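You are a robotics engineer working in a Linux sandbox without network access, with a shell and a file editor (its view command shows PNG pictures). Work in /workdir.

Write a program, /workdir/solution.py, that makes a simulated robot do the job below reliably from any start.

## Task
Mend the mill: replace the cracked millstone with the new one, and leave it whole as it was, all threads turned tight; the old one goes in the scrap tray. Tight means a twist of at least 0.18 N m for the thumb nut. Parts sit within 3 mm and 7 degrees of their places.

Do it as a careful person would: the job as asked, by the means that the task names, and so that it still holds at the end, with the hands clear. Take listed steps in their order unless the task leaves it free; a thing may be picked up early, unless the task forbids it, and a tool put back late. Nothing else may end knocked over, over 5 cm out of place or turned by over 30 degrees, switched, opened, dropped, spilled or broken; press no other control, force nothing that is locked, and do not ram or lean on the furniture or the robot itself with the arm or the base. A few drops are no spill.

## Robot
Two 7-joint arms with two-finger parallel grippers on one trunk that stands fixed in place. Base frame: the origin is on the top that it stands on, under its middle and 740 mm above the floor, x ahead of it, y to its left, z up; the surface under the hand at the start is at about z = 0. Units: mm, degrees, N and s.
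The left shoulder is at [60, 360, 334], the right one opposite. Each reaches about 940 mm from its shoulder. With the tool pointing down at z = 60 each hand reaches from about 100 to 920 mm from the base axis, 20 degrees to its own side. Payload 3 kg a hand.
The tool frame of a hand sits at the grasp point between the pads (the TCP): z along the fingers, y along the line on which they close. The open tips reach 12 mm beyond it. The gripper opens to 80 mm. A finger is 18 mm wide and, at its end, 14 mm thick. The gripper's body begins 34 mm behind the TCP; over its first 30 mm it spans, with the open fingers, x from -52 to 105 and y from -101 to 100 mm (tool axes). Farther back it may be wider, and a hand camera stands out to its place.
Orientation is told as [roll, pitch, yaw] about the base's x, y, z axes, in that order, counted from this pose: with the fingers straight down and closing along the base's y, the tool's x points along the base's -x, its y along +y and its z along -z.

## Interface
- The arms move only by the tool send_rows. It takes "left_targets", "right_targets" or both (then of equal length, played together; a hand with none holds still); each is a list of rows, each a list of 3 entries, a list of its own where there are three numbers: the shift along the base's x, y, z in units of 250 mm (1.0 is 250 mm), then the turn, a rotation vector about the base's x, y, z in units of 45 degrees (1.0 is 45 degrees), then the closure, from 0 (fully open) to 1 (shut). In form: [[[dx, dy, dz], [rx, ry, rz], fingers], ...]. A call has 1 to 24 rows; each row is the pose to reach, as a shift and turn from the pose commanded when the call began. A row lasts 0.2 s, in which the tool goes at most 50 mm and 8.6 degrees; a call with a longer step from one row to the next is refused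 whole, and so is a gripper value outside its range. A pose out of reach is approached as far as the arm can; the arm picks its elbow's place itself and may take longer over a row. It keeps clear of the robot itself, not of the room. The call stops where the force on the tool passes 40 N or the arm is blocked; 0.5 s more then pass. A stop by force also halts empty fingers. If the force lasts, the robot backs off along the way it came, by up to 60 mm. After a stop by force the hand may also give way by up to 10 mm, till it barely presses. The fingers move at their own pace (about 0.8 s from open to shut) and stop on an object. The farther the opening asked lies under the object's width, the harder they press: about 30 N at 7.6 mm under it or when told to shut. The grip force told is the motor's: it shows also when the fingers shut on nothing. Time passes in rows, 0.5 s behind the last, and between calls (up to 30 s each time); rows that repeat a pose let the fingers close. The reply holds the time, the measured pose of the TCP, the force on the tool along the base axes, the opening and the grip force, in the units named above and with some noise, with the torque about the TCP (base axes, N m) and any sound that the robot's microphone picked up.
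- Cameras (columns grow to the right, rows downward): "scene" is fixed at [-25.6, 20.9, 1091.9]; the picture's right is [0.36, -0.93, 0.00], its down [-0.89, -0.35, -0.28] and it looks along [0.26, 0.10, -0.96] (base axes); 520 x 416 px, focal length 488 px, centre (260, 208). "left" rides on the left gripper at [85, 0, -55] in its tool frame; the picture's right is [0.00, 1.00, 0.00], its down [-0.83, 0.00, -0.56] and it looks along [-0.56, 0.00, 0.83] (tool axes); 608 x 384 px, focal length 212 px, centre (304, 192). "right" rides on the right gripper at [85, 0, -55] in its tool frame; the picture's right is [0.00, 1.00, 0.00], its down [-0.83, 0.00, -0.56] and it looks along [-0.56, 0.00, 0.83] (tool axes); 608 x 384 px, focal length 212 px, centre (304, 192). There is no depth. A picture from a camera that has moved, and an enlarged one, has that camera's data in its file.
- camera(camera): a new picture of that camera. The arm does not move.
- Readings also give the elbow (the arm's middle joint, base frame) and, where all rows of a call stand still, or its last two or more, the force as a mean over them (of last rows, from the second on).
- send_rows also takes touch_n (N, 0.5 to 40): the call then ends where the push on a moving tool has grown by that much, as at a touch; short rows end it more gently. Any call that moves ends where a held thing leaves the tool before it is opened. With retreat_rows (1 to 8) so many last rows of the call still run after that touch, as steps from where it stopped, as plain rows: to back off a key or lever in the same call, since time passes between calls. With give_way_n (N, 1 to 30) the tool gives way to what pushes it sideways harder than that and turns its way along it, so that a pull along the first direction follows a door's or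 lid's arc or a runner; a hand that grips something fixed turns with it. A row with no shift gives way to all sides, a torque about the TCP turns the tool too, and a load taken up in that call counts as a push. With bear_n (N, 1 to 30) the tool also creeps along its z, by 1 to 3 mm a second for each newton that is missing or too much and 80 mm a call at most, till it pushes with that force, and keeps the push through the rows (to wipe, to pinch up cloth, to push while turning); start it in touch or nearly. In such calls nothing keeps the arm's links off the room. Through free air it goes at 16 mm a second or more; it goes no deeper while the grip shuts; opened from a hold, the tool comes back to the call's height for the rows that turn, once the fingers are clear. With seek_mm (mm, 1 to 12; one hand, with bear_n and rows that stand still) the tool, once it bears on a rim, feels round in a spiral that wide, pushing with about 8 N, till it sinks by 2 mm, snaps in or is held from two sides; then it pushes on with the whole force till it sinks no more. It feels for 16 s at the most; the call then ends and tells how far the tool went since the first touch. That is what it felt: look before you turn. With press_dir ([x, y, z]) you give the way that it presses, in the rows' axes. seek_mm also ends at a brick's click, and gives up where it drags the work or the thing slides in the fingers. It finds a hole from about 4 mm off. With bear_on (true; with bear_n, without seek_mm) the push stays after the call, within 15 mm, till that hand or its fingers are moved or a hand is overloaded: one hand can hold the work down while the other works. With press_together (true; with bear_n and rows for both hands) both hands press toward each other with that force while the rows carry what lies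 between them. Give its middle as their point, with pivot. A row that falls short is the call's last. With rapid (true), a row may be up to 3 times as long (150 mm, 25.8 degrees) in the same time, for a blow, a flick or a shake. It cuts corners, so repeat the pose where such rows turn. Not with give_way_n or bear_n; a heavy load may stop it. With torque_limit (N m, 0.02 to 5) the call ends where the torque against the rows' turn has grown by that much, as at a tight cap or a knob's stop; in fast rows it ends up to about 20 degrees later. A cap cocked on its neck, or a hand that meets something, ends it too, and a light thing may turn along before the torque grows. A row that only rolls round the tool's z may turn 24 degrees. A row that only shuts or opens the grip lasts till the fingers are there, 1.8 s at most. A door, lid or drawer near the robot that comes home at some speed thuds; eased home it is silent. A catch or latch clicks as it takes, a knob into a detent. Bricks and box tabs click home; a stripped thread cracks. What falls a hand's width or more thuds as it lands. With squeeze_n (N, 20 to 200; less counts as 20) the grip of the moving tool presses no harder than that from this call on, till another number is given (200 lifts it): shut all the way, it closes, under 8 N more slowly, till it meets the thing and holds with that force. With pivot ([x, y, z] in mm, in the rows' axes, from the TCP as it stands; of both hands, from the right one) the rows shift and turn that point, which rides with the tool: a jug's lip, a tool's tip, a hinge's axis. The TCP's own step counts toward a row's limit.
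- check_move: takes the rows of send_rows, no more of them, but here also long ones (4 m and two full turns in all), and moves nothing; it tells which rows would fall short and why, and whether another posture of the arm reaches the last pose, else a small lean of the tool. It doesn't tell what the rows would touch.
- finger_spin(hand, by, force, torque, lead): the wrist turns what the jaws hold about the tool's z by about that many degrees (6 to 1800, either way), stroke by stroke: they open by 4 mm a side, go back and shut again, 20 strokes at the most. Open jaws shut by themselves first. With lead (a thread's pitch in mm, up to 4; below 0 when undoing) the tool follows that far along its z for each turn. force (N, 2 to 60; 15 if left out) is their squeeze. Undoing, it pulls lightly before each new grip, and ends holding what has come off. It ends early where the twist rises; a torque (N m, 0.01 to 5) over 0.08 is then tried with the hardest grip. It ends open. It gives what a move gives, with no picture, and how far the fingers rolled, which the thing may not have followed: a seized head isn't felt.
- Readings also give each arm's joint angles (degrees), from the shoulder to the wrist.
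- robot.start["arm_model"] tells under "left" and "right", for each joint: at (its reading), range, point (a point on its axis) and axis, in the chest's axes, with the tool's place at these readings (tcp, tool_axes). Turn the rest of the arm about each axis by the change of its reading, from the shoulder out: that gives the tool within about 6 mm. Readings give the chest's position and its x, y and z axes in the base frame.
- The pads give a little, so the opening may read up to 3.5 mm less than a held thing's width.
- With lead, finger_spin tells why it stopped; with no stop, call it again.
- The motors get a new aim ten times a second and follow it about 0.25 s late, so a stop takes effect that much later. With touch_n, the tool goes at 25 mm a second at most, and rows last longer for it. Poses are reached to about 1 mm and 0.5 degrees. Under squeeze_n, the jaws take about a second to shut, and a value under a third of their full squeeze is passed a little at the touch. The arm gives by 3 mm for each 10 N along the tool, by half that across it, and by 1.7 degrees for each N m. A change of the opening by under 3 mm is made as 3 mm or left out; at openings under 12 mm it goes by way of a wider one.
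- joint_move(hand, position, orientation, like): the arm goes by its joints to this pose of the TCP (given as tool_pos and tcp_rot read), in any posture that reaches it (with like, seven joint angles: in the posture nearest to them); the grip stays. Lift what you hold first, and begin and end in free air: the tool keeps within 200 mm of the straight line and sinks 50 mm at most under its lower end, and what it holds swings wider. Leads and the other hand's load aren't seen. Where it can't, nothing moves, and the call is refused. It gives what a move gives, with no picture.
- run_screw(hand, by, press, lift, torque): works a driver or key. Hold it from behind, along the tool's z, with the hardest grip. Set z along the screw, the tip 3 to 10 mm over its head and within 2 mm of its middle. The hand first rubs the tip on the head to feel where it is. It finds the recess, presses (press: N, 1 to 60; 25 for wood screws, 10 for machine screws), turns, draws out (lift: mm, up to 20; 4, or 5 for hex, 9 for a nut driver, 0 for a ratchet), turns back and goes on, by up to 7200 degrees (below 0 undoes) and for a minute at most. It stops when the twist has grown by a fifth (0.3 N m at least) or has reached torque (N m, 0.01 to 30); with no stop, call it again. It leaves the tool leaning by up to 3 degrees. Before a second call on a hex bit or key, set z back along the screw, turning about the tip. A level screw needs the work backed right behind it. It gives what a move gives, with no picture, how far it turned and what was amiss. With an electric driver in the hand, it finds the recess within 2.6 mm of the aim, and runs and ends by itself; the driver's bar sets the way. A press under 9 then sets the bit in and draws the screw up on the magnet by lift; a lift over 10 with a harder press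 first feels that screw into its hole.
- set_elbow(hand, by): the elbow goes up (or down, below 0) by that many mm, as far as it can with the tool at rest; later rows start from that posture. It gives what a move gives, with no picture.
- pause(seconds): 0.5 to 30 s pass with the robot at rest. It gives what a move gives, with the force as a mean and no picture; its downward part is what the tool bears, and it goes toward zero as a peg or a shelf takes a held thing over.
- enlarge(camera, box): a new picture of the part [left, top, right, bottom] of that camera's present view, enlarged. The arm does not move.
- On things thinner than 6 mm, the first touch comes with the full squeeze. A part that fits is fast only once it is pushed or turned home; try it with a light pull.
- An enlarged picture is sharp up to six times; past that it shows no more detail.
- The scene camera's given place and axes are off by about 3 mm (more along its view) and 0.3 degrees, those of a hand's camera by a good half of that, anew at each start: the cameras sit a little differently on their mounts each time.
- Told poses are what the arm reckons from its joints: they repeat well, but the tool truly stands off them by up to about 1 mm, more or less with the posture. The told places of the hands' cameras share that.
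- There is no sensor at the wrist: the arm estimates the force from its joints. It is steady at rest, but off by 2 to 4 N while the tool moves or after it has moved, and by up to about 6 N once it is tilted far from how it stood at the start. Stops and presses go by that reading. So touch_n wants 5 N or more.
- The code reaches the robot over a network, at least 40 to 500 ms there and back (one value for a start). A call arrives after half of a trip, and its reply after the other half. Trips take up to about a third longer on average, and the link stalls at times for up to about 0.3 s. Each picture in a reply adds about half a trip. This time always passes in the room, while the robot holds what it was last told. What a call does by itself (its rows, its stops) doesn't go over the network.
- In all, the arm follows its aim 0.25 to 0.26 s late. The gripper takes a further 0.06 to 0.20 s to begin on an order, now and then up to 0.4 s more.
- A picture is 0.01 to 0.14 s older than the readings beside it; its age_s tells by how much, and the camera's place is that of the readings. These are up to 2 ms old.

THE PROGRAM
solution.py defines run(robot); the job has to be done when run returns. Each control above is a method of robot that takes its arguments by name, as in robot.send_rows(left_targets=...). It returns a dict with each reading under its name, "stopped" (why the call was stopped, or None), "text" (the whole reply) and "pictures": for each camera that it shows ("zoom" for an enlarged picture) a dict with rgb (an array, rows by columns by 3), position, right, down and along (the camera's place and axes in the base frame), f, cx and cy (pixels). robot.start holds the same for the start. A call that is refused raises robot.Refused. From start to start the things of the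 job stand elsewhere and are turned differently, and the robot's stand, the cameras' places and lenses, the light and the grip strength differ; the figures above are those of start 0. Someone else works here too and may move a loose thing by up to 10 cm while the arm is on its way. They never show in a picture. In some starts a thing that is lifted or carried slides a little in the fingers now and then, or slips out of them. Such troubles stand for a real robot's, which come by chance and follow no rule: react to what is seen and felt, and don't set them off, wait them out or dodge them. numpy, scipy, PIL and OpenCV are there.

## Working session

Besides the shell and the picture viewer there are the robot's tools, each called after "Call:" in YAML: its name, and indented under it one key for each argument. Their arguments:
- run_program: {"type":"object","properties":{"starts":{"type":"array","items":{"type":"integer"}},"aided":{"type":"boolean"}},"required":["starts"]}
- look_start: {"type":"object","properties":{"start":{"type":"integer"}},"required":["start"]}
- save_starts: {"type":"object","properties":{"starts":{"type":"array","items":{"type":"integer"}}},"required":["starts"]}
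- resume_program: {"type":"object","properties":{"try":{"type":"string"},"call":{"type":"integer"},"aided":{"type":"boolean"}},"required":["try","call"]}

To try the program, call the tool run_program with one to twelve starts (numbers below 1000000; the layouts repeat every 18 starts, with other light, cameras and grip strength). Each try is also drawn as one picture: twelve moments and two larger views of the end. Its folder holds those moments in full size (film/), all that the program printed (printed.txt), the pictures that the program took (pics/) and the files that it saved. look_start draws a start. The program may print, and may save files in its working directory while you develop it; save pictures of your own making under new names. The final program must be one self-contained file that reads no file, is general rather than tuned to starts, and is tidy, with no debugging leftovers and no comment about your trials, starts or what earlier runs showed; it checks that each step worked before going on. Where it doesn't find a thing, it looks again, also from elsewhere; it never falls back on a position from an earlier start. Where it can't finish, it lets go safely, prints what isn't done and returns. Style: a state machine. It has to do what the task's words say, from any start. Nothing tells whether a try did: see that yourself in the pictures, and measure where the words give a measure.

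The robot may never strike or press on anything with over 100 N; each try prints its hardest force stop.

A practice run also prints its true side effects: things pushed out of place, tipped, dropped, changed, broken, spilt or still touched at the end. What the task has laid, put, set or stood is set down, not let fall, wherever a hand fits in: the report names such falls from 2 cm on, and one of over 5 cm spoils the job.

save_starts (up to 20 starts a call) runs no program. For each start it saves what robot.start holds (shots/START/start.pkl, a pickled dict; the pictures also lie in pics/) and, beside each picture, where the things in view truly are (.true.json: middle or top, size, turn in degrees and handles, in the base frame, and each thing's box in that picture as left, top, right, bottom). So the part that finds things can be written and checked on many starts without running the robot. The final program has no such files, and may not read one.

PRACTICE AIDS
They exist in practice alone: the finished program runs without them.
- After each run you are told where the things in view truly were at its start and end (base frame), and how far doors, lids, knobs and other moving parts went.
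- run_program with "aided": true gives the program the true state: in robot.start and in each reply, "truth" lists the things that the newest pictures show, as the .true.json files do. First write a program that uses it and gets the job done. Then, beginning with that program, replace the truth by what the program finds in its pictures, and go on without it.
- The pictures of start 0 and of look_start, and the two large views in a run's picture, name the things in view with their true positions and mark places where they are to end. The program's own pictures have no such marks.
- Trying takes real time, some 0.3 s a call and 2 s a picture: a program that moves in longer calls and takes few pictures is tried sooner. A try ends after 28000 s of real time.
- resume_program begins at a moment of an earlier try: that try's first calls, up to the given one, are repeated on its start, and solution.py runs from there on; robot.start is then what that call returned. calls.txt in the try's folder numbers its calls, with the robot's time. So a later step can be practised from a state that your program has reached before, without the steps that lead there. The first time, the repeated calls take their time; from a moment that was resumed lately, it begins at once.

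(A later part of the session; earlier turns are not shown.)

```bash
cd /workdir; cat src/00_head.py src/10_arm.py
```

```text
"""Mend the poppy seed mill: swap the cracked millstone for the new one.

The right arm does the work.  It finds every thing by fitting its shape to the pictures of
the hand's camera, and plans each move against the shapes that it has found.

Lengths are in mm and angles in degrees, in the base frame.  A pose, of a hand or of a thing,
is the array (x, y, z, yaw, tilt, spin): a turn by spin about z, by tilt about y, then by yaw
about z.  A thing's origin lies on its axis, at its underside.  A hand has no spin.
"""
import functools
import itertools
from collections import namedtuple

import cv2
import numpy as np
from scipy import ndimage, optimize
from scipy.spatial.transform import Rotation


class Trouble(Exception):
    """A step did not work; the state machine takes stock and tries again."""


# ---------------------------------------------------------------- Geometry

def wrap(angle, period=360):
    return (np.asarray(angle) + period / 2) % period - period / 2


def bearing(v):
    return np.degrees(np.arctan2(v[..., 1], v[..., 0]))


def length(v):
    return np.linalg.norm(v, axis=-1)


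def apart(a, b):
    """The level distance between two places."""
    return length(a[..., :2] - b[..., :2])


def ramp(value, low, high):
    return np.clip((value - low) / (high - low), 0, 1)


def grid(*axes):
    """All combinations of the values, one to a row."""
    return np.stack(np.meshgrid(*axes, indexing='ij'), -1).reshape(-1, len(axes)).astype(float)


def at(xy, z=0., yaw=0., tilt=0., spin=0.):
    """A pose, or many, from its figures."""
    xy = np.asarray(xy, float)
    return np.stack(np.broadcast_arrays(xy[..., 0], xy[..., 1], z, yaw, tilt, spin), -1)


def shifted(pose, ahead=0., aside=0., up=0., turn=0., lean=0., spin=0.):
    """The pose moved along its own heading, across it and upward, then turned."""
    c, s = np.cos(np.radians(pose[..., 3])), np.sin(np.radians(pose[..., 3]))
    return pose + np.stack(np.broadcast_arrays(c * ahead - s * aside, s * ahead + c * aside, up, turn, lean, spin), -1)


def rotation(pose):
    angles = np.radians(np.moveaxis(pose[..., 3:], -1, 0))
    (c, ct, cs), (s, st, ss) = np.cos(angles), np.sin(angles)
    rows = [c * ct * cs - s * ss, -c * ct * ss - s * cs, c * st,
            s * ct * cs + c * ss, c * cs - s * ct * ss, s * st,
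            -st * cs, st * ss, ct]
    return np.stack(rows, -1).reshape(pose.shape[:-1] + (3, 3))


def place(points, pose):
    """Points of a thing's own frame in the base frame, for one pose or many."""
    return np.asarray(points, float) @ rotation(pose).swapaxes(-1, -2) + pose[..., None, :3]


def local(points, pose):
    """Points of the base frame in a thing's own frame."""
    return (points - pose[:3]) @ rotation(pose)


def heading(pose):
    """Where the x of an upright thing points."""
    return pose[..., 3] + pose[..., 5]


def upright(pose):
    return abs(wrap(pose[4])) < 7


def facing(pose, yaw):
    """The same pose told with this yaw; what it leans to the side of that is dropped."""
    axes = rotation(at((0, 0), yaw=-yaw)) @ rotation(pose)
    tilt = bearing(axes[[2, 0], 2])
    return at(pose, pose[2], yaw, tilt, bearing(rotation(at((0, 0), tilt=-tilt)) @ axes[:, 0]))


def carried(pose, start, end):
    """Where a pose goes when it is shifted and yawed along with another."""
    point = place([pose[:3] - start[:3]], at(end, end[2], end[3] - start[3]))[0]
    return at(point, point[2], pose[3] + end[3] - start[3], *pose[4:])


def between(start, waypoints, step, turn):
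    """Evenly spaced poses from start through the waypoints."""
    poses = []
    for goal in waypoints:
        way = goal - start
        n = int(np.ceil(max(length(way[:3]) / step, length(way[3:]) / turn, 1e-6)))
        poses += [start + way * (i + 1) / n for i in range(n)]
        start = goal
    return np.array(poses)


def outside(a, b):
    """The distance from a corner, given those from its two faces."""
    return np.hypot(np.maximum(a, 0), np.maximum(b, 0)) + np.minimum(np.maximum(a, b), 0)


class Solid(namedtuple('Solid', 'colour x bottom top low high')):
    """A body between two level sections (y, half length, half width, rounding).

    A HOLLOW one is open at the top, and goes right through if it begins at 0.
    """

    def section(self, z):
        share = ramp(z, self.bottom, self.top)
        return [low + (high - low) * share if high != low else low for low, high in zip(self.low, self.high)]

    def distance(self, points):
        x, y, z = np.moveaxis(points, -1, 0)
        middle, along, across, radius = self.section(z)
        slant = np.hypot(1, np.abs(np.subtract(self.high, self.low)).sum() / (self.top - self.bottom))
        side = (outside(np.abs(x - self.x) - along, np.abs(y - middle) - across) - radius) / slant
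        if self.colour:
            return outside(side, np.maximum(self.bottom - z, z - self.top))
        return outside(side, self.bottom - z) if self.bottom else side

    def rim(self, z, spacing, inset=0.):
        """Evenly spaced points round the section at a height, and the way that the rim runs at each."""
        middle, along, across, radius = self.section(z)
        angles = np.radians(np.arange(0.5, 361))
        ring = np.stack([np.cos(angles), np.sin(angles)], 1)
        ring = (np.sign(ring) * (along, across) + radius * ring) * (1 - inset) + (self.x, middle)
        run = np.append(0, np.cumsum(length(np.diff(ring, axis=0))))
        count = max(8, int(run[-1] / spacing))
        stops = (np.arange(count) + 0.5) * run[-1] / count
        points, ahead = (np.stack([np.interp(stop, run, ring[:, 0]), np.interp(stop, run, ring[:, 1]), 0 * stop + z], 1)
                         for stop in (stops, stops + 0.1))
        return points, (ahead - points) * 10


def drum(colour, radius, bottom, top, x=0, top_radius=None):
    return Solid(colour, x, bottom, top, (0, 0, 0, radius), (0, 0, 0, top_radius or radius))


def block(colour, along, across, bottom, top, x=0, y=0):
    return Solid(colour, x, bottom, top, (y, along / 2, across / 2, 0), (y, along / 2, across / 2, 0))


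class Shape:
    """A thing made of solids, which are added and hollowed out in their order."""

    def __init__(self, spacing, *solids):
        self.spacing, self.solids = spacing, solids
        self.rims, self.runs = self.on_surface([solid.rim(z, spacing) for solid in solids for z in (solid.bottom, solid.top)])
        self.faces, self.colours = self.on_surface([face for solid in solids for face in self.faces_of(solid)])
        self.rings = [[solid.rim(z, spacing / 6)[0] for z in (solid.bottom, solid.top)] for solid in solids if solid.colour]
        self.hull = np.vstack([solid.rim(z, 12)[0] for solid in solids if solid.colour for z in (solid.bottom, solid.top)])
        self.middle = (self.rims.min(0) + self.rims.max(0)) / 2
        self.radius = length(self.rims - self.middle).max()

    def bulk(self):
        """Points all through the thing."""
        points = grid(*map(np.arange, self.hull.min(0), self.hull.max(0) + 1, (2.5, 2.5, 2)))
        return points[self.distance(points) < 0.5]

    def faces_of(self, solid):
        rings = list(itertools.product((solid.bottom, solid.top), (0.2, 0.45)))
        for z, inset in rings + [((solid.bottom + solid.top) / 2, 0)] * bool(solid.colour):
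            points, _ = solid.rim(z, 2 * self.spacing, inset)
            yield points, np.full(len(points), solid.colour or self.solids[0].colour)

    def on_surface(self, samples):
        points, notes = map(np.concatenate, zip(*samples))
        real = np.abs(self.distance(points)) < 0.3
        return points[real], notes[real]

    def distance(self, points):
        nearest = np.inf
        for solid in self.solids:
            gap = solid.distance(points)
            nearest = np.minimum(nearest, gap) if solid.colour else np.maximum(nearest, -gap)
        return nearest

    def edges(self, eye):
        """Points on the rims and on the flanks that bound the solids as seen from the eye, and their runs."""
        points, runs = [self.rims], [self.runs]
        for (low, high), pick in itertools.product(self.rings, (np.argmin, np.argmax)):
            toward = bearing(low.mean(0) - eye)
            foot, head = (ring[pick(wrap(bearing(ring - eye) - toward))] for ring in (low, high))
            count = int(length(head - foot) / self.spacing)
            if count and apart(head, foot) < 0.6 * (head - foot)[2]:
                points.append(foot + (head - foot) * (np.arange(count)[:, None] + 0.5) / count)
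                runs.append(np.tile((head - foot) / length(head - foot), (count, 1)))
        return np.vstack(points), np.vstack(runs)

    def centre(self, poses):
        return place([self.middle], poses)[..., 0, :]

    def centred(self, poses):
        """The poses, shifted till the thing's middle lies over their places."""
        return poses - at(self.centre(poses) - poses[..., :3])

    def resting(self, poses, height=0.):
        """The poses, raised or lowered till the thing touches a level surface."""
        return shifted(poses, up=height - place(self.hull, poses)[..., 2].min(-1))

    def laid_on(self, relief, poses):
        """The poses, raised or lowered onto a relief; those in which the thing would tip are left out."""
        hull = place(self.hull, poses)
        gaps = hull[..., 2] - relief(hull)
        poses = shifted(poses, up=-gaps.min(1))
        borne = gaps - gaps.min(1)[:, None] < 3 + self.radius / 5
        outward = (hull - place([self.middle], poses)) @ rotation(at((0, 0), yaw=np.arange(0, 360, 45)))[..., 0].T
        return poses[np.where(borne[..., None], outward, -np.inf).max(1).min(1) > 0]


# ---------------------------------------------------------------- The things of the job

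NUT, CRANK, RUNNER, OLD, NEW = 'thumb nut', 'crank', 'runner stone', 'cracked millstone', 'new millstone'
MILL, SPINDLE, TRAY, LEAFLET, TABLE = 'mill', 'spindle', 'scrap tray', 'leaflet', 'table'
ROUND, SQUARED = (NUT, RUNNER, OLD, NEW, MILL), (RUNNER, OLD, NEW)
HOLLOW, WOOD, GREEN, BRASS, GREY, BLACK, BROWN, RUSSET, DULL = range(9)

SPINDLE_TOP, PAN_FLOOR, TRAY_FLOOR = 150, 48.6, 4
TABLE_HALF = np.array([700, 425])
PITCH = 1.25            # of the spindle's thread
THREAD = 7.4            # how far the nut travels on it
TWIST = 0.3             # N m that the nut is tightened with
LOWEST = 15.5           # height of the TCP that keeps the fingertips off the table
STONE_TILT = 45         # lean of the hand that lets the spindle pass between palm and camera

PAN = Shape(6, drum(GREEN, 65, 0, 14), drum(GREEN, 45, 14, 44), drum(GREEN, 70.6, 44, 59.5),
            block(GREEN, 25, 28, 45, 57, y=-79), block(HOLLOW, 20, 34, 48, 60, y=-79),
            drum(HOLLOW, 66, PAN_FLOOR, 59.5, top_radius=67.1))
SHAPES = {
    MILL: Shape(6, *PAN.solids, drum(GREEN, 21, 48, 64), drum(DULL, 4, 64, SPINDLE_TOP - 0.5)),
    OLD: Shape(3, drum(BROWN, 29, 0, 16), block(HOLLOW, 16.5, 16.5, 0, 16)),
    NEW: Shape(3, drum(GREY, 29, 0, 16), block(HOLLOW, 16.5, 16.5, 0, 16)),
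    RUNNER: Shape(3, drum(DULL, 29, 0, 16), drum(DULL, 22, 16, 35, top_radius=29), drum(HOLLOW, 20.5, 16.5, 35, top_radius=27.5),
                  drum(BRASS, 11, 16, 40), block(BRASS, 14, 14, 40, 53), drum(HOLLOW, 4.5, 0, 53)),
    CRANK: Shape(3, drum(BLACK, 14.8, 0, 13.6), block(BLACK, 78, 12.2, 0, 8, x=51), block(HOLLOW, 14.6, 14.6, 0, 13.6),
                 drum(RUSSET, 4, 8, 19, x=82, top_radius=10.4), drum(RUSSET, 11, 19, 40, x=82)),
    NUT: Shape(2, drum(BRASS, 11.5, 0, 8), drum(BRASS, 14.8, 8, 22, top_radius=14.1), drum(HOLLOW, 4.2, 0, 22)),
    TRAY: Shape(8, Solid(DULL, 0, 0, 29, (0, 58, 43, 10), (0, 58, 43, 12)),
                Solid(HOLLOW, 0, TRAY_FLOOR, 29, (0, 53, 40, 9), (0, 58, 43, 9.5))),
    LEAFLET: Shape(16, Solid(DULL, 0, 0, 264, (0, 211, 96, 0), (55, 211, 1, 0))),
    TABLE: Shape(24, block(WOOD, *2 * TABLE_HALF, 0, 0.1)),
}

# seat: height of the underside on the mill; period: turn after which the part fits again;
# holds: where the middle of the pads may take it; fallen, leaning: (tilt, spin) in which it can lie so.
Part = namedtuple('Part', 'seat period holds fallen leaning')
Hold = namedtuple('Hold', 'x z width')
ASLANT = grid((20, 45, 68, 115, 160), [0])
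PARTS = {
    OLD: Part(64, 90, [Hold(0, 13.7, 58)], [(90, 0)], ASLANT[:3]),
    NEW: Part(64, 90, [Hold(0, 13.7, 58)], [(90, 0)], ASLANT[:3]),
    RUNNER: Part(80, 90, [Hold(0, 50, 14), Hold(0, 10, 58)], [(90, 0), (141, 0)], ASLANT),
    CRANK: Part(120, 360, [Hold(0, 10.5, 30), Hold(82, 27, 22)], [(90, 90), (90, -90)],
                [*grid((20, 40, 160), (0, 180)), *grid([90], (-120, -60, 60, 120))]),
    NUT: Part(134, 15, [Hold(0, 13, 30)], [(65, 0), (90, 0), (180, 0)], ASLANT),
}
ORDER = [NEW, RUNNER, CRANK, NUT]
TELLTALES = {CRANK: RUSSET, NUT: BRASS}


class Grip(namedtuple('Grip', 'ahead aside up spin tilt width')):
    """How a part sits in the hand: the hand's offset and lean when the part is level."""

    @classmethod
    def of(cls, hand, part, width):
        part = facing(part, hand[3])
        return cls(*local(hand[:3], at(part, *part[2:5])), part[5], wrap(hand[4] - part[4]), width)

    @property
    def opening(self):
        """Of the jaws on the way in."""
        return min(80, self.width + 22)

    @property
    def least_lean(self):
        """How far the part still leans when the hand, close to the table, rights it as far as it can."""
        return np.clip(self.tilt, -25, 50) - self.tilt

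    def hand_pose(self, part):
        frame = at(part, part[2], heading(part) - self.spin, part[4])
        point = place([self[:3]], frame)[0]
        return at(point, point[2], frame[3], wrap(part[4] + self.tilt))

    def part_pose(self, hand):
        frame = shifted(hand, lean=-self.tilt)
        point = place(-np.stack(self[:3], -1)[..., None, :], frame)[..., 0, :]
        return at(point, point[..., 2], frame[..., 3], frame[..., 4], self.spin)


class Pinch(namedtuple('Pinch', 'hand part width')):
    """A hold at any angle, good only for moving a part as it lies: the poses of both as it is taken."""

    opening = property(lambda self: min(80, self.width + 12))
    least_lean = property(lambda self: self.part[4])
    spin = property(lambda self: self.part[5])

    def hand_pose(self, part):
        return carried(self.hand, self.part, part)

    def part_pose(self, hand):
        return carried(self.part, self.hand, hand)
# ---------------------------------------------------------------- The arm

class Arm:
    """One arm: its readings, its kinematics and its straight moves."""

    DOWN = np.diag([-1., 1., -1.])

    def __init__(self, robot, hand):
        self.robot, self.hand = robot, hand
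        self.side = 1 if hand == 'right' else -1
        model, chest = robot.start['arm_model'][hand], np.array(robot.start['chest position'])
        self.rest, self.limits = np.array(model['at']), np.array(model['range'])
        self.pivots, self.axes = np.array(model['point']) + chest, np.array(model['axis'])
        self.axes /= length(self.axes)[:, None]
        self.rest_tcp = np.array(model['tcp']) + chest
        self.rest_axes = Rotation.from_matrix(np.array(model['tool_axes']).T).as_matrix()
        self.shoulder = self.pivots[0]
        self.opening = 80.
        self.held = self.grip = None
        self.read(robot.start)

    def read(self, reply, aim=None):
        """Take in a reply; the aim is kept as the commanded pose where the arm reached it."""
        self.stopped = reply['stopped'] or ''
        self.width, self.elbow = reply[self.hand + '_width'], np.array(reply[self.hand + '_elbow'])
        position = np.array(reply[self.hand + '_tool_pos'])
        self.turned = Rotation.from_euler('xyz', reply[self.hand + '_tcp_rot'], degrees=True).as_matrix()
        wound = self.azimuth(position) - self.side * reply[self.hand + '_joint angles'][6]
        yaw = wound + wrap(bearing(self.turned[:, 1]) - 90 - wound)
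        self.pose = at(position, position[2], yaw, np.degrees(np.arctan2(-self.turned[2, 0], self.turned[2, 2])))
        self.arrived = aim is not None and not self.stopped and self.near(aim)
        self.aim, self.aim_turned = (aim, rotation(aim)) if self.arrived else (self.pose, self.turned)

    def near(self, pose):
        miss = self.pose - pose
        return length(miss[:3]) < 3.5 and length(miss[3:]) < 2.5

    def holds(self):
        return bool(self.held) and self.width > self.grip.width - 4.5 and 'left the tool' not in self.stopped

    def azimuth(self, point):
        return bearing(point[..., :2] - self.shoulder[:2])

    def unwound(self, pose):
        """The pose with its yaw counted within the wrist's range, or None."""
        middle = self.azimuth(pose) + self.side * 45
        off = wrap(pose[3] - middle)
        return at(pose, pose[2], middle + off, pose[4]) if abs(off) < 170 else None

    def rows(self, poses):
        rows, last = [], np.zeros(3)
        for pose in poses:
            turn = Rotation.from_matrix(rotation(pose) @ self.aim_turned.T).as_rotvec(degrees=True)
            if turn @ last < -90 ** 2 / 2:
                turn *= 1 - 360 / length(turn)
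            rows.append([((pose[:3] - self.aim[:3]) / 250).tolist(), (turn / 45).tolist(), 1 - self.opening / 80])
            last = turn
        return {self.hand + '_targets': rows}

    def send(self, poses, **options):
        self.read(self.robot.send_rows(**self.rows(poses), **options), poses[-1])
        if self.held and not self.holds():
            raise Trouble(f'the {self.held} slipped out of the fingers')
        return self.arrived

    def move(self, *waypoints, step=45, turn=8, **options):
        """Go through the waypoints; False where a stop came first or the arm fell short."""
        poses = between(self.aim, waypoints, step, turn)
        return all(self.send(part, **options) for part in np.array_split(poses, (len(poses) + 23) // 24))

    def go(self, *waypoints, **options):
        """Go through free air, and take out what a touch has left between aim and pose."""
        self.move(*waypoints, **options)
        if not self.stopped and 1.2 < length((self.pose - waypoints[-1])[:3]) < 12:
            self.aim, self.aim_turned = self.pose, self.turned
            self.move(waypoints[-1])
        if not (self.arrived and self.near(waypoints[-1])):
            raise Trouble(f'the {self.hand} hand did not get through: {self.stopped or "it fell short"}')

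    def feel(self, *waypoints, force=7):
        """Creep through the waypoints; True where the hand touched something."""
        return not self.move(*waypoints, step=4, turn=4, touch_n=force)

    def jaws(self, opening):
        self.opening = float(np.clip(opening, 0, 80))
        self.send([self.aim])

    def release(self):
        self.held = self.grip = None
        self.jaws(self.width + 14)

    def raise_elbow(self):
        self.read(self.robot.set_elbow(hand=self.hand, by=100), self.aim)

    def can_follow(self, waypoints):
        try:
            reply = self.robot.check_move(**self.rows(between(self.aim, waypoints, 400, 45)))
        except self.robot.Refused:
            return False
        return not any('fall short' in key for key in reply)

    def forward(self, joints):
        """TCP, tool axes and the joints' points and axes, for many postures at once."""
        turned, shift = np.tile(np.eye(3), (len(joints), 1, 1)), np.zeros((len(joints), 3))
        points, axes = [], []
        for pivot, axis, angle in zip(self.pivots, self.axes, np.radians(joints - self.rest).T):
            points.append(turned @ pivot + shift)
            axes.append(turned @ axis)
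            k, angle = np.cross(np.eye(3), axis), angle[:, None, None]
            turned = turned @ (np.eye(3) + np.sin(angle) * k + (1 - np.cos(angle)) * k @ k)
            shift = points[-1] - turned @ pivot
        return turned @ self.rest_tcp + shift, turned @ self.rest_axes, np.stack(points, 1), np.stack(axes, 1)

    def postures(self, poses):
        """For each pose: how many degrees the joints have to spare, their angles and their points."""
        azimuth = self.azimuth(poses)
        joints = np.tile([0., 15, 10, 120, 0, 70, 0], (len(poses), 1))
        joints[:, 0], joints[:, 6] = self.side * azimuth - 10, self.side * (azimuth - poses[:, 3])
        low, high = self.limits.T
        for k in range(45):
            tcp, tool, points, axes = self.forward(joints)
            twist = Rotation.from_matrix(rotation(poses) @ self.DOWN @ tool.swapaxes(1, 2)).as_rotvec()
            miss = np.concatenate([(poses[:, :3] - tcp) / 300, twist], 1)[..., None]
            jacobian = np.concatenate([np.cross(axes, tcp[:, None] - points) / 300, axes], 2).swapaxes(1, 2)
            inverse = jacobian.swapaxes(1, 2) @ np.linalg.inv(jacobian @ jacobian.swapaxes(1, 2) + 2e-3 * np.eye(6))
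            centring = -0.3 * (k < 35) * ((2 * joints - low - high) / (high - low))[..., None] ** 5
            change = (inverse @ (miss - jacobian @ centring) + centring)[..., 0]
            change /= np.maximum(1, np.abs(change).max(1, keepdims=True) / 0.4)
            joints = np.clip(joints + np.degrees(change), low + 1, high - 1)
        spare = np.minimum(np.minimum(joints - low, high - joints).min(1), joints[:, 3] - 28)
        spare[length(miss[..., 0]) > 0.005] = -1
        return spare, joints, points


def hand_on(point, yaw, tilt):
    """The pose of a hand whose pads have a point between their middles, as far as the table allows."""
    point = place([(0, 0, 4)], at(point, point[2], yaw, tilt))[0]
    return at(point, max(point[2], LOWEST - (tilt == 0)), yaw, tilt)


def finger_spheres(opening):
    """Spheres (x, y, z, radius) that cover fingers and palm, in the frame of the hand's pose."""
    fingers = [(0, side * (opening / 2 + out), z, radius) for side in (-1, 1)
               for out, z, radius in ((8, -5, 10), (8, 3, 10), (11, 13, 11), (15, 24, 13), (19, 36, 14))]
    return np.array(fingers + [(0, y, 52, 19) for y in np.linspace(-85, 85, 11)])


def hand_spheres(opening):
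    """The same for the whole hand, with its camera and the wrist."""
    body = [(0, y, 82, 28) for y in np.linspace(-76, 76, 6)]
    rest = [(37, 0, 61, 22), (-93, 0, 66, 25), (-55, 0, 82, 16), (0, 0, 135, 48), (0, 0, 180, 50), (0, 0, 225, 50)]
    return np.vstack([finger_spheres(opening), body, rest])


def load_spheres(name, grip):
    """Points on a held part, as spheres without a radius."""
    part = at((0, 0), tilt=grip.least_lean, spin=grip.spin)
    return np.pad(local(place(SHAPES[name].hull, part), grip.hand_pose(part)), ((0, 0), (0, 1)))
```

```bash
cd /workdir; cat src/20_room.py; sed -n 1,300p src/40_job.py
```

```text
# ---------------------------------------------------------------- What stands where

# poses: from a pose in free air to the pose of the work; spheres: the hand and its load.
Option = namedtuple('Option', 'cost poses spheres grip')


class Room:
    """The poses of the things, and how much room a hand has among them."""

    ARM_BASE = Shape(40, drum(DULL, 88, 0, 400))
    POLE = Shape(40, drum(BLACK, 62, 0, 70, x=-10), drum(BLACK, 45, 0, 1100, x=-10))

    def __init__(self, arms):
        self.fixtures = [(self.ARM_BASE, at(arm.shoulder)) for arm in arms] + [(self.POLE, np.zeros(6))]
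        self.table, self.poses = None, {}
        self.crank_turn = 0.
        self.handled = set()    # the parts that may have fallen over

    def inside(self, points):
        """How far the points lie within the table's outline, beyond which there may be a wall."""
        if self.table is None:
            return np.full(points.shape[:-1], 1e3)
        return np.min(TABLE_HALF - np.abs(local(points, self.table)[..., :2]), -1)

    def before_wall(self, points):
        """How far the points lie from the table's far edge, where the wall stands."""
        return TABLE_HALF[1] + np.sign(local(np.zeros(3), self.table)[1]) * local(points, self.table)[..., 1]

    def seat(self, name, turn=0.):
        """The pose of a part on the mill, with crank and runner turned as they were found there."""
        mill = self.poses[MILL]
        return at(mill, PARTS[name].seat, heading(mill) + self.crank_turn * (name in (CRANK, RUNNER)) + turn)

    def threaded(self, pose):
        return MILL in self.poses and apart(pose, self.poses[MILL]) < 12 and 55 < pose[2] < SPINDLE_TOP and abs(pose[4]) < 45

    def stack(self):
        """The parts that the spindle runs through, from the bottom up."""
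        names = [name for name, pose in self.poses.items() if name in PARTS and self.threaded(pose)]
        return sorted(names, key=lambda name: self.poses[name][2])

    def seated(self, name):
        pose, seat = self.poses[name], self.seat(name)
        askew = name in (CRANK, RUNNER) and abs(wrap(heading(pose) - heading(seat), PARTS[name].period)) > 5
        return apart(pose, seat) < 4 and -5 < pose[2] - seat[2] < 5 + THREAD * (name == NUT) and upright(pose) and not askew

    def built(self):
        """How many parts of the mended mill are in their places."""
        return len(list(itertools.takewhile(lambda names: names[0] == names[1] and self.seated(names[0]), zip(self.stack(), ORDER))))

    def strays(self):
        """The parts that lie on the mill without being threaded on it."""
        return [name for name, pose in self.poses.items() if name in PARTS and name not in self.stack()
                and apart(pose, self.poses[MILL]) < 110 and SHAPES[name].centre(pose)[2] > 45]

    def scrapped(self):
        if OLD not in self.poses or TRAY not in self.poses:
            return False
        middle = local(SHAPES[OLD].centre(self.poses[OLD]), self.poses[TRAY])
        return np.all(np.abs(middle) < (38, 25, 17))

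    def move_mill(self, pose):
        for name in self.stack():
            self.poses[name] = self.poses[name] + at(pose - self.poses[MILL])
        self.poses[MILL] = pose

    def distance(self, points, skip=(), reach=90):
        """From each point to the nearest thing; exact where that is within reach."""
        things = [(PAN if name == MILL and SPINDLE in skip else SHAPES[name], pose)
                  for name, pose in self.poses.items() if name not in skip]
        nearest = np.full(points.shape[:-1], 1e3)
        for shape, pose in things + self.fixtures:
            gap = length(points - shape.centre(pose)) - shape.radius
            close = gap < reach
            if close.any():
                gap[close] = shape.distance(local(points[close], pose))
            nearest = np.minimum(nearest, gap)
        return nearest

    def possible(self, name, pose):
        """Whether a part at this pose would rest on something, and not be sunk in it."""
        bulk, hull = place(SHAPES[name].bulk[::5], pose), place(SHAPES[name].hull, pose)
        borne = self.threaded(pose) or min(hull[:, 2].min(), self.distance(hull, [name], 10).min()) < 6
        return borne and np.mean(self.distance(bulk, [name, SPINDLE], 0) < -2) < 0.04

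    def relief(self):
        """A function that tells how high the low things reach at any points of the table."""
        heights, cell = np.zeros((600, 600)), 4

        def index(points):
            return tuple(np.moveaxis(np.clip(points[..., :2] / cell + 300.5, 0, 599).astype(int), -1, 0))

        for name, pose in self.poses.items():
            if name != LEAFLET:
                points = place(SHAPES[name].bulk, pose)
                np.maximum.at(heights, index(points), points[:, 2])
        return lambda points: heights[index(points)]

    def clearance(self, poses, spheres, skip=()):
        """For each pose, the gap between the spheres and all else; fingers and load may near the table and pass its edge."""
        points, radii = place(spheres[:, :3], poses), spheres[:, 3]
        body = (spheres[:, 2] > 30) & (radii > 0)
        gaps = [self.distance(points, skip), self.inside(points) + np.where(body, 8, 25), np.where(body, points[..., 2], 1e3)]
        return (np.min(gaps, 0) - radii).min(-1)

    def elbow_room(self, joints, points):
        """The mm that the elbow has to spare from the wall; it may swing out, the more so with the wrist folded."""
        return self.before_wall(points[:, 3]) - 180 - 3 * np.clip(20 - joints[:, 5], 0, 25)

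    def ease(self, arm, poses, skip=()):
        """For each pose, the least of what the joints, the forearm and the elbow have to spare."""
        spare, joints, points = arm.postures(poses)
        forearm = points[:, None, 5] + np.linspace(0, 0.5, 3)[:, None] * (points[:, None, 3] - points[:, None, 5])
        free = np.minimum(self.distance(forearm, skip), self.inside(forearm) + 10).min(1) - 62
        return np.min([spare, free, self.elbow_room(joints, points) / 2], 0)

    def ease_of_taking(self, arm, name, hands):
        """For each row of poses of the open hand, the clearance and ease of the best one."""
        hands = hands - at((0, 0), yaw=360 * np.round((hands[..., 3] - arm.azimuth(hands) - 45) / 360))
        ease = self.ease(arm, hands.reshape(-1, 6), [name]).reshape(hands.shape[:2])
        return np.minimum(self.clearance(hands, hand_spheres(80), [name]), ease).max(1)

    def rank(self, arm, options, skip=(), least=2):
        """The options that are clear and within the arm's reach, the best first."""
        clear = []
        for option in options:
            first = arm.unwound(option.poses[0])
            if first is not None:
                poses = np.array(option.poses) + first - option.poses[0]
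                free = self.clearance(between(poses[0], poses, 25, 15), option.spheres, skip).min()
                if free > least:
                    cost = option.cost + 3 * max(0, 22 - free) + 0.05 * abs(first[3] - arm.aim[3])
                    clear.append(option._replace(cost=cost, poses=poses))
        clear = sorted(clear, key=lambda option: option.cost)[:300]
        if not clear:
            return []
        ease = self.ease(arm, np.array([option.poses[k] for option in clear for k in (0, -1)]), skip).reshape(-1, 2).min(1)
        costs = [option.cost for option in clear] + 2.5 * np.maximum(0, 25 - ease) + 10 * np.maximum(0, 7 - ease)
        return [clear[k]._replace(cost=costs[k]) for k in np.argsort(costs) if ease[k] > max(0, least - 2)]

    def routes(self, arm, goal):
        """Clear ways from where the hand is to the goal: the lowest straight one, then some detours."""
        spheres = hand_spheres(max(arm.opening, arm.width))
        if arm.held:
            spheres = np.vstack([spheres, load_spheres(arm.held, arm.grip)])
        start = arm.aim
        needed = min(22, self.clearance(np.array([start, goal]), spheres).min() - 2)
        roomy = [self.poses[MILL]] if MILL in self.poses else []
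        for via in [None] + roomy + [shifted(at(arm.shoulder, yaw=50 * arm.side), 420)]:
            for height in sorted((0, start[2], goal[2], 100, 130, 160, 200, 240, 290, 340, 400)):
                way = [at(pose, max(pose[2], height), *pose[3:]) for pose in (start, goal)] + [goal]
                if via is not None:
                    way.insert(1, at(via, *(way[0] + way[1])[2:] / 2))
                poses = between(start, way, 15, 6)
                if self.clearance(poses, spheres).min() >= needed:
                    elbow_room = self.elbow_room(*arm.postures(np.vstack([start, poses[::3]]))[1:])
                    if elbow_room.min() >= min(0, elbow_room[0] - 10):
                        yield way
                        break




# ---------------------------------------------------------------- The job

class Job:
    """The state machine: each state does one step, checks it and returns the next state."""

    LOOKOUTS = [(340, 60, 430, 0, -5), (370, 60, 430, 0, 34), (330, -200, 430, -20, 15), (330, 220, 430, 30, 15)]
    MOST_STEPS, MOST_TROUBLES, MOST_SLIDES = 250, 15, 6

    def __init__(self, robot):
        self.robot = robot
        self.arm, self.idle_arm = Arm(robot, 'right'), Arm(robot, 'left')
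        self.room = Room([self.arm, self.idle_arm])
        self.matcher = Matcher(self.room)
        self.eye = Eye(robot, self.arm, self.matcher)
        self.views = []
        self.part = self.grip = None    # the part at hand, and the grip that is planned on it
        self.fitting = False            # whether that grip serves on the spindle
        self.way_out = []               # poses that lead from the work back into free air
        self.spins = {}                 # the grips that the parts came off with
        self.lost = {}                  # things to search for, with their last known poses
        self.planned = []               # the hand's poses for the step under way, if there is one
        self.failed = []                # those of the steps that went wrong
        self.trouble = None             # what went wrong last
        self.awkward = []               # places from which a part could not be taken for fitting
        self.tries = self.slides = 0    # approaches since the last good one; stones drawn into the open
        self.studied = self.jammed = self.tight = self.done = False

    def run(self):
        state, troubles = self.clear_left_arm, 0
        for _ in range(self.MOST_STEPS):
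            try:
                state = state()
            except (Trouble, self.robot.Refused) as trouble:
                self.trouble, state, troubles = trouble, self.recover, troubles + 1
            if state is None or troubles > self.MOST_TROUBLES:
                break
        self.finish()

    # Moving about

    def try_travel(self, options, skip=(), least=2):
        """Go to the first pose of the best option that the arm can follow to its end; None if there is none."""
        arm, room = self.arm, self.room
        self.mind_elbow()
        options = [option._replace(cost=option.cost + 50 * self.failures_like(option.poses)) for option in options]
        for option in room.rank(arm, options, skip, least)[:20]:
            for way in room.routes(arm, option.poses[0]):
                if arm.can_follow(way + list(option.poses[1:])):
                    self.planned, self.way_out = [option.poses], []
                    arm.go(*way, step=30 if arm.held else 45)
                    self.mind_elbow()
                    return option
        return None

    def travel(self, options, skip=()):
        option = self.try_travel(options, skip)
        if option is None:
            raise Trouble('there is no clear way to the next step')
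        return option

    def mind_elbow(self):
        if self.room.before_wall(self.arm.elbow) < 240:
            self.arm.raise_elbow()

    def failures_like(self, poses):
        """How many steps went wrong that began or ended about as these poses do."""
        return sum(any(length((poses[k] - failed[k])[:3]) < 20 and abs(wrap(poses[k][3] - failed[k][3])) < 25 for k in (0, -1))
                   for failed in self.failed)

    def viewpoints(self, poses, costs):
        self.arm.opening = 80
        return [Option(cost, [pose], hand_spheres(80), None) for pose, cost in zip(poses, costs)]

    def back_out(self, **options):
        self.arm.go(*self.way_out, **options)
        self.way_out = []

    def over_spindle(self, pose, grip):
        return at(pose, max(200, SPINDLE_TOP + 18 + grip.up), *pose[3:])

    # Finding things

    def clear_left_arm(self):
        """Look from the left, then swing that arm round its base, where it leaves the table to the right one."""
        arm = self.idle_arm
        arm.go(at((330, 520), 520))
        self.views = [Eye(self.robot, arm, self.matcher).picture()]
        for azimuth, radius, height, like in ((75, 340, 540, [-30, 0, 125, 0, 95, 0]), (135, 340, 540, [-30, 0, 125, 0, 95, 0]),
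                                              (135, 480, 370, [5, 0, 120, 0, 62, 0])):
            position = shifted(at(arm.shoulder, height, azimuth), radius)[:3].tolist()
            arm.read(self.robot.joint_move(hand=arm.hand, position=position, orientation=[0, 0, azimuth], like=[-azimuth, *like]))
        return self.survey

    def survey(self):
        """Find the mill, the table and what stands on it, from as many lookouts as that takes."""
        room, matcher, views = self.room, self.matcher, self.views
        for count, lookout in enumerate(self.LOOKOUTS):
            self.arm.go(np.append(lookout, 0.))
            views.append(self.eye.picture())
            for name in (MILL, LEAFLET) if count else ():
                if name not in room.poses:
                    found = matcher.sweep(name, views, itertools.chain(*matcher.ways_to_lie(name, matcher.spots(name, views))), 8)
                    if not found or found[0].score < Eye.SURE - 0.03 * (count - 1):
                        break
                    room.poses[name] = found[0].pose
                    if name == MILL:
                        room.poses[MILL][3] += matcher.spin(MILL, views, found[0].pose, 2)
                        room.poses.update({part: room.seat(part) for part in (OLD, RUNNER, NUT)})
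                        room.table = matcher.table(views).pose
            if LEAFLET in room.poses:
                break
        if MILL not in room.poses:
            return None
        for name in (TRAY, NEW):
            self.note(name, self.eye.hunt(name, views), room.poses[MILL])
        return self.study_mill

    def note(self, name, found, otherwise):
        if found.score < Eye.SURE:
            self.lost[name] = otherwise
        else:
            self.room.poses[name] = found.pose

    def study_mill(self):
        """Measure the mill closely from three sides."""
        room, views, turns = self.room, [], np.arange(-60, 61, 15)
        mill = room.poses[MILL]
        for turn, tilt in ((-80, 0), (30, 35), (100, 0)):
            self.travel(self.viewpoints(at(mill, 215, self.arm.azimuth(mill) + turn + turns, tilt), np.abs(turns)))
            views.append(self.eye.zoom(MILL, mill))
        if self.part is None:
            room.poses[CRANK] = self.matcher.sweep(CRANK, views, [room.seat(CRANK, np.arange(0, 360, 3))], 3)[0].pose
        pose, self.eye.mount = self.matcher.calibrate(views)
        room.move_mill(pose)
        if self.part is None:
            crank = self.matcher.settle(CRANK, views, room.poses.pop(CRANK))
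            if crank.score < Eye.SURE:
                raise Trouble('the crank is not seen on the mill')
            room.crank_turn = heading(crank.pose) - heading(pose)
            room.poses.update({part: room.seat(part) for part in (RUNNER, CRANK)})
        elif room.stack():
            self.look_at(room.stack()[-1])
        self.studied = True
        return self.decide

    def look_at(self, name):
        """Bring a thing's pose up to date from where the hand is; False where it has gone from there."""
        room = self.room
        before = room.poses.pop(name)
        pose = self.eye.find(name, before)
        if pose is None:
            self.lost[name] = before
            self.failed += self.planned
            return False
        if name == RUNNER and upright(pose) and upright(before):
            pose = at(pose, pose[2], heading(before) + wrap(heading(pose) - heading(before), 90))
        room.poses[name] = pose
        if name in room.stack() and room.seated(name):
            seat, risen = room.seat(name), pose[2] - PARTS[name].seat
            room.poses[name] = shifted(seat, up=min(risen, THREAD) * (name == NUT and risen > 3.2))
        return True

    def search(self):
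        """Look for a lost thing from above its last place, then all over the table."""
        room, arm = self.room, self.arm
        name, last = next(iter(self.lost.items()))
        places, best = place(grid((0, -380, 380), (-230, 230), [0]), room.table), Found(last, 0)
        for target in [last, room.poses[MILL]] + sorted(places, key=lambda point: apart(point, last)):
            nearer, height, turn, tilt = grid(range(-240, 241, 120), (250, 330, 400), range(-90, 151, 30), (34, 15)).T
            spots = shifted(at(target, yaw=arm.azimuth(target)), -nearer)
            poses = shifted(at(spots, height, spots[:, 3] + turn, tilt), 40 - height * np.tan(np.radians(34 - tilt)))
            roomy = apart(poses, arm.shoulder) > 370
            if self.try_travel(self.viewpoints(poses[roomy], (np.abs(nearer) / 4 + height / 8 - tilt)[roomy])):
                pose, score = self.eye.hunt(name, [self.eye.picture()])
                if score > Eye.SURE:
                    best = best_of([best, Found(pose, score + 0.03 - apart(pose, last) / 8e3)])
            if best.score > Eye.PLAIN:
                break
        if not best.score:
            self.trouble = f'the {name} is nowhere to be seen'
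            return None
        room.poses[name] = best.pose
        del self.lost[name]
        return self.decide

    # Choosing the next step

    def decide(self):
        room = self.room
        stack, built = room.stack(), room.built()
        if not self.studied:
            return self.study_mill
        if self.lost:
            return self.search
        if room.strays():
            self.part = room.strays()[0]
        elif len(stack) > built:
            self.part = stack[-1]
        elif not room.scrapped():
            self.part = OLD
        elif built < len(ORDER) or not self.tight:
            self.part = ORDER[min(built, len(ORDER) - 1)]
        else:
            return self.inspect
        return self.approach

    def is_next(self, name):
        """Whether the mill is ready for this part."""
        room = self.room
        below = [other for other in room.stack() if other != name]
        return name in ORDER and below == ORDER[:ORDER.index(name)] and room.built() >= len(below) and not room.strays()

    def after_taking(self):
        if self.fitting and self.part == OLD and TRAY in self.room.poses:
            return self.scrap
        return self.fit if self.fitting and self.is_next(self.part) else self.set_aside

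    # Taking hold

    def grips_at(self, name, yaws, holds, tilts):
        """Grips that can right a part: (cost, grip, pose of the hand)."""
        pose = self.room.poses[name]
        for yaw, hold, tilt in itertools.product(yaws, holds, tilts):
            work = hand_on(place([(hold.x, 0, hold.z)], pose)[0], yaw, tilt)
            grip = Grip.of(work, pose, hold.width)
            cost = abs(tilt) / 5 + 2 * abs(grip.least_lean) + (name == CRANK) * (hold.x / 3 or abs(wrap(grip.spin, 180)))
            yield cost + 40 * (abs(wrap(grip.spin - self.spins.get(name, grip.spin))) > 5), grip, work

    def fitting_grips(self, name):
        """Those that serve on the spindle."""
        pose = self.room.poses[name]
        if not upright(pose) and not self.room.threaded(pose):
            return []
        spins = {CRANK: 180 + np.arange(-30, 31, 15), RUNNER: range(0, 360, 90)}
        yaws = heading(pose) - spins[name] if name in spins else range(0, 360, 10)
        return self.grips_at(name, yaws, PARTS[name].holds[:1], [STONE_TILT * (name in (OLD, NEW))])

    def loose_grips(self, name):
        """Those that serve to set a part down better than it lies."""
        pose = self.room.poses[name]
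        yaws = range(0, 360, 10) if abs(wrap(pose[4], 180)) < 7 else pose[3] + np.array([0, 180])
        return self.grips_at(name, yaws, PARTS[name].holds[name == RUNNER:], range(-25, 51, 15))

    def pinches(self, name):
        """Holds from any side that the jaws fit, in the same form."""
        pose = self.room.poses[name]
        bulk = place(SHAPES[name].bulk, pose)
        for hold, (yaw, tilt, ahead, up) in itertools.product(PARTS[name].holds, grid(range(0, 360, 15), (-30, 0, 20, 40), (0, -6), (0, 5))):
            work = shifted(hand_on(place([(hold.x, 0, hold.z)], pose)[0], yaw, tilt), ahead * np.sign(tilt), up=up)
            x, y, z = local(bulk, work).T
            across = y[(np.abs(x) < 10) & (np.abs(z) < 13)]
            if len(across) and np.ptp(across) < 68:
                work, width = shifted(work, aside=(across.min() + across.max()) / 2), np.ptp(across) + 2
                yield abs(tilt) / 5 + 2 * (width - ahead + up), Pinch(work, pose, width), work

    def ways_to_take(self, name, grips):
        room, options = self.room, []
        for cost, grip, work in grips:
            hand = hand_spheres(grip.opening)
            if np.any(SHAPES[name].distance(local(place(hand[:, :3], work), room.poses[name])) < hand[:, 3]):
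                continue
            if name in room.stack():
                options.append(Option(cost, [self.over_spindle(work, grip), work], hand, grip))
                continue
            for out in (0, 60):
                poses = [shifted(work, out, up=65), shifted(work, out, up=6), work]
                free = room.clearance(between(work, poses[::-1], 8, 8), load_spheres(name, grip), [name])
                if free.min() >= min(6, free[0] - 0.5 - 2 * (work[2] > 60)) and free[-3:].min() >= 6:
                    options.append(Option(cost + out / 6, poses, hand, grip))
        return options

    def approach(self):
        """Bring the open jaws round the part, looking at it on the way."""
        arm, room, name = self.arm, self.room, self.part
        self.tries += 1
        self.failed += self.planned * (self.tries > 2)
        threaded, pose = name in room.stack(), room.poses[name]
        skip = room.stack() + [SPINDLE] if threaded else [name]
        kinds = [self.fitting_grips] + [self.loose_grips, self.pinches] * (not threaded)
        ways = functools.cache(lambda grips: self.ways_to_take(name, grips(name)))
        for least, grips in itertools.product((7, 2, -1), kinds):
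            if least < 7 and name in (OLD, NEW) and upright(pose) and pose[2] < 2 and self.slides < self.MOST_SLIDES:
                self.slides += 1
                return self.slide
            arm.opening = min((way.grip.opening for way in ways(grips)), default=80)
            option = self.try_travel(ways(grips), skip, least)
            if option:
                break
        else:
            if name in room.strays() and room.stack():
                self.part = room.stack()[-1]
                return self.approach
            self.lost[name] = room.poses.pop(name)
            raise Trouble(f'the fingers cannot get at the {name}')
        self.fitting = grips == self.fitting_grips
        was_seated = threaded and room.seated(name)
        if not self.look_at(name) or threaded != (name in room.stack()) or threaded and was_seated < room.seated(name):
            return self.decide
```

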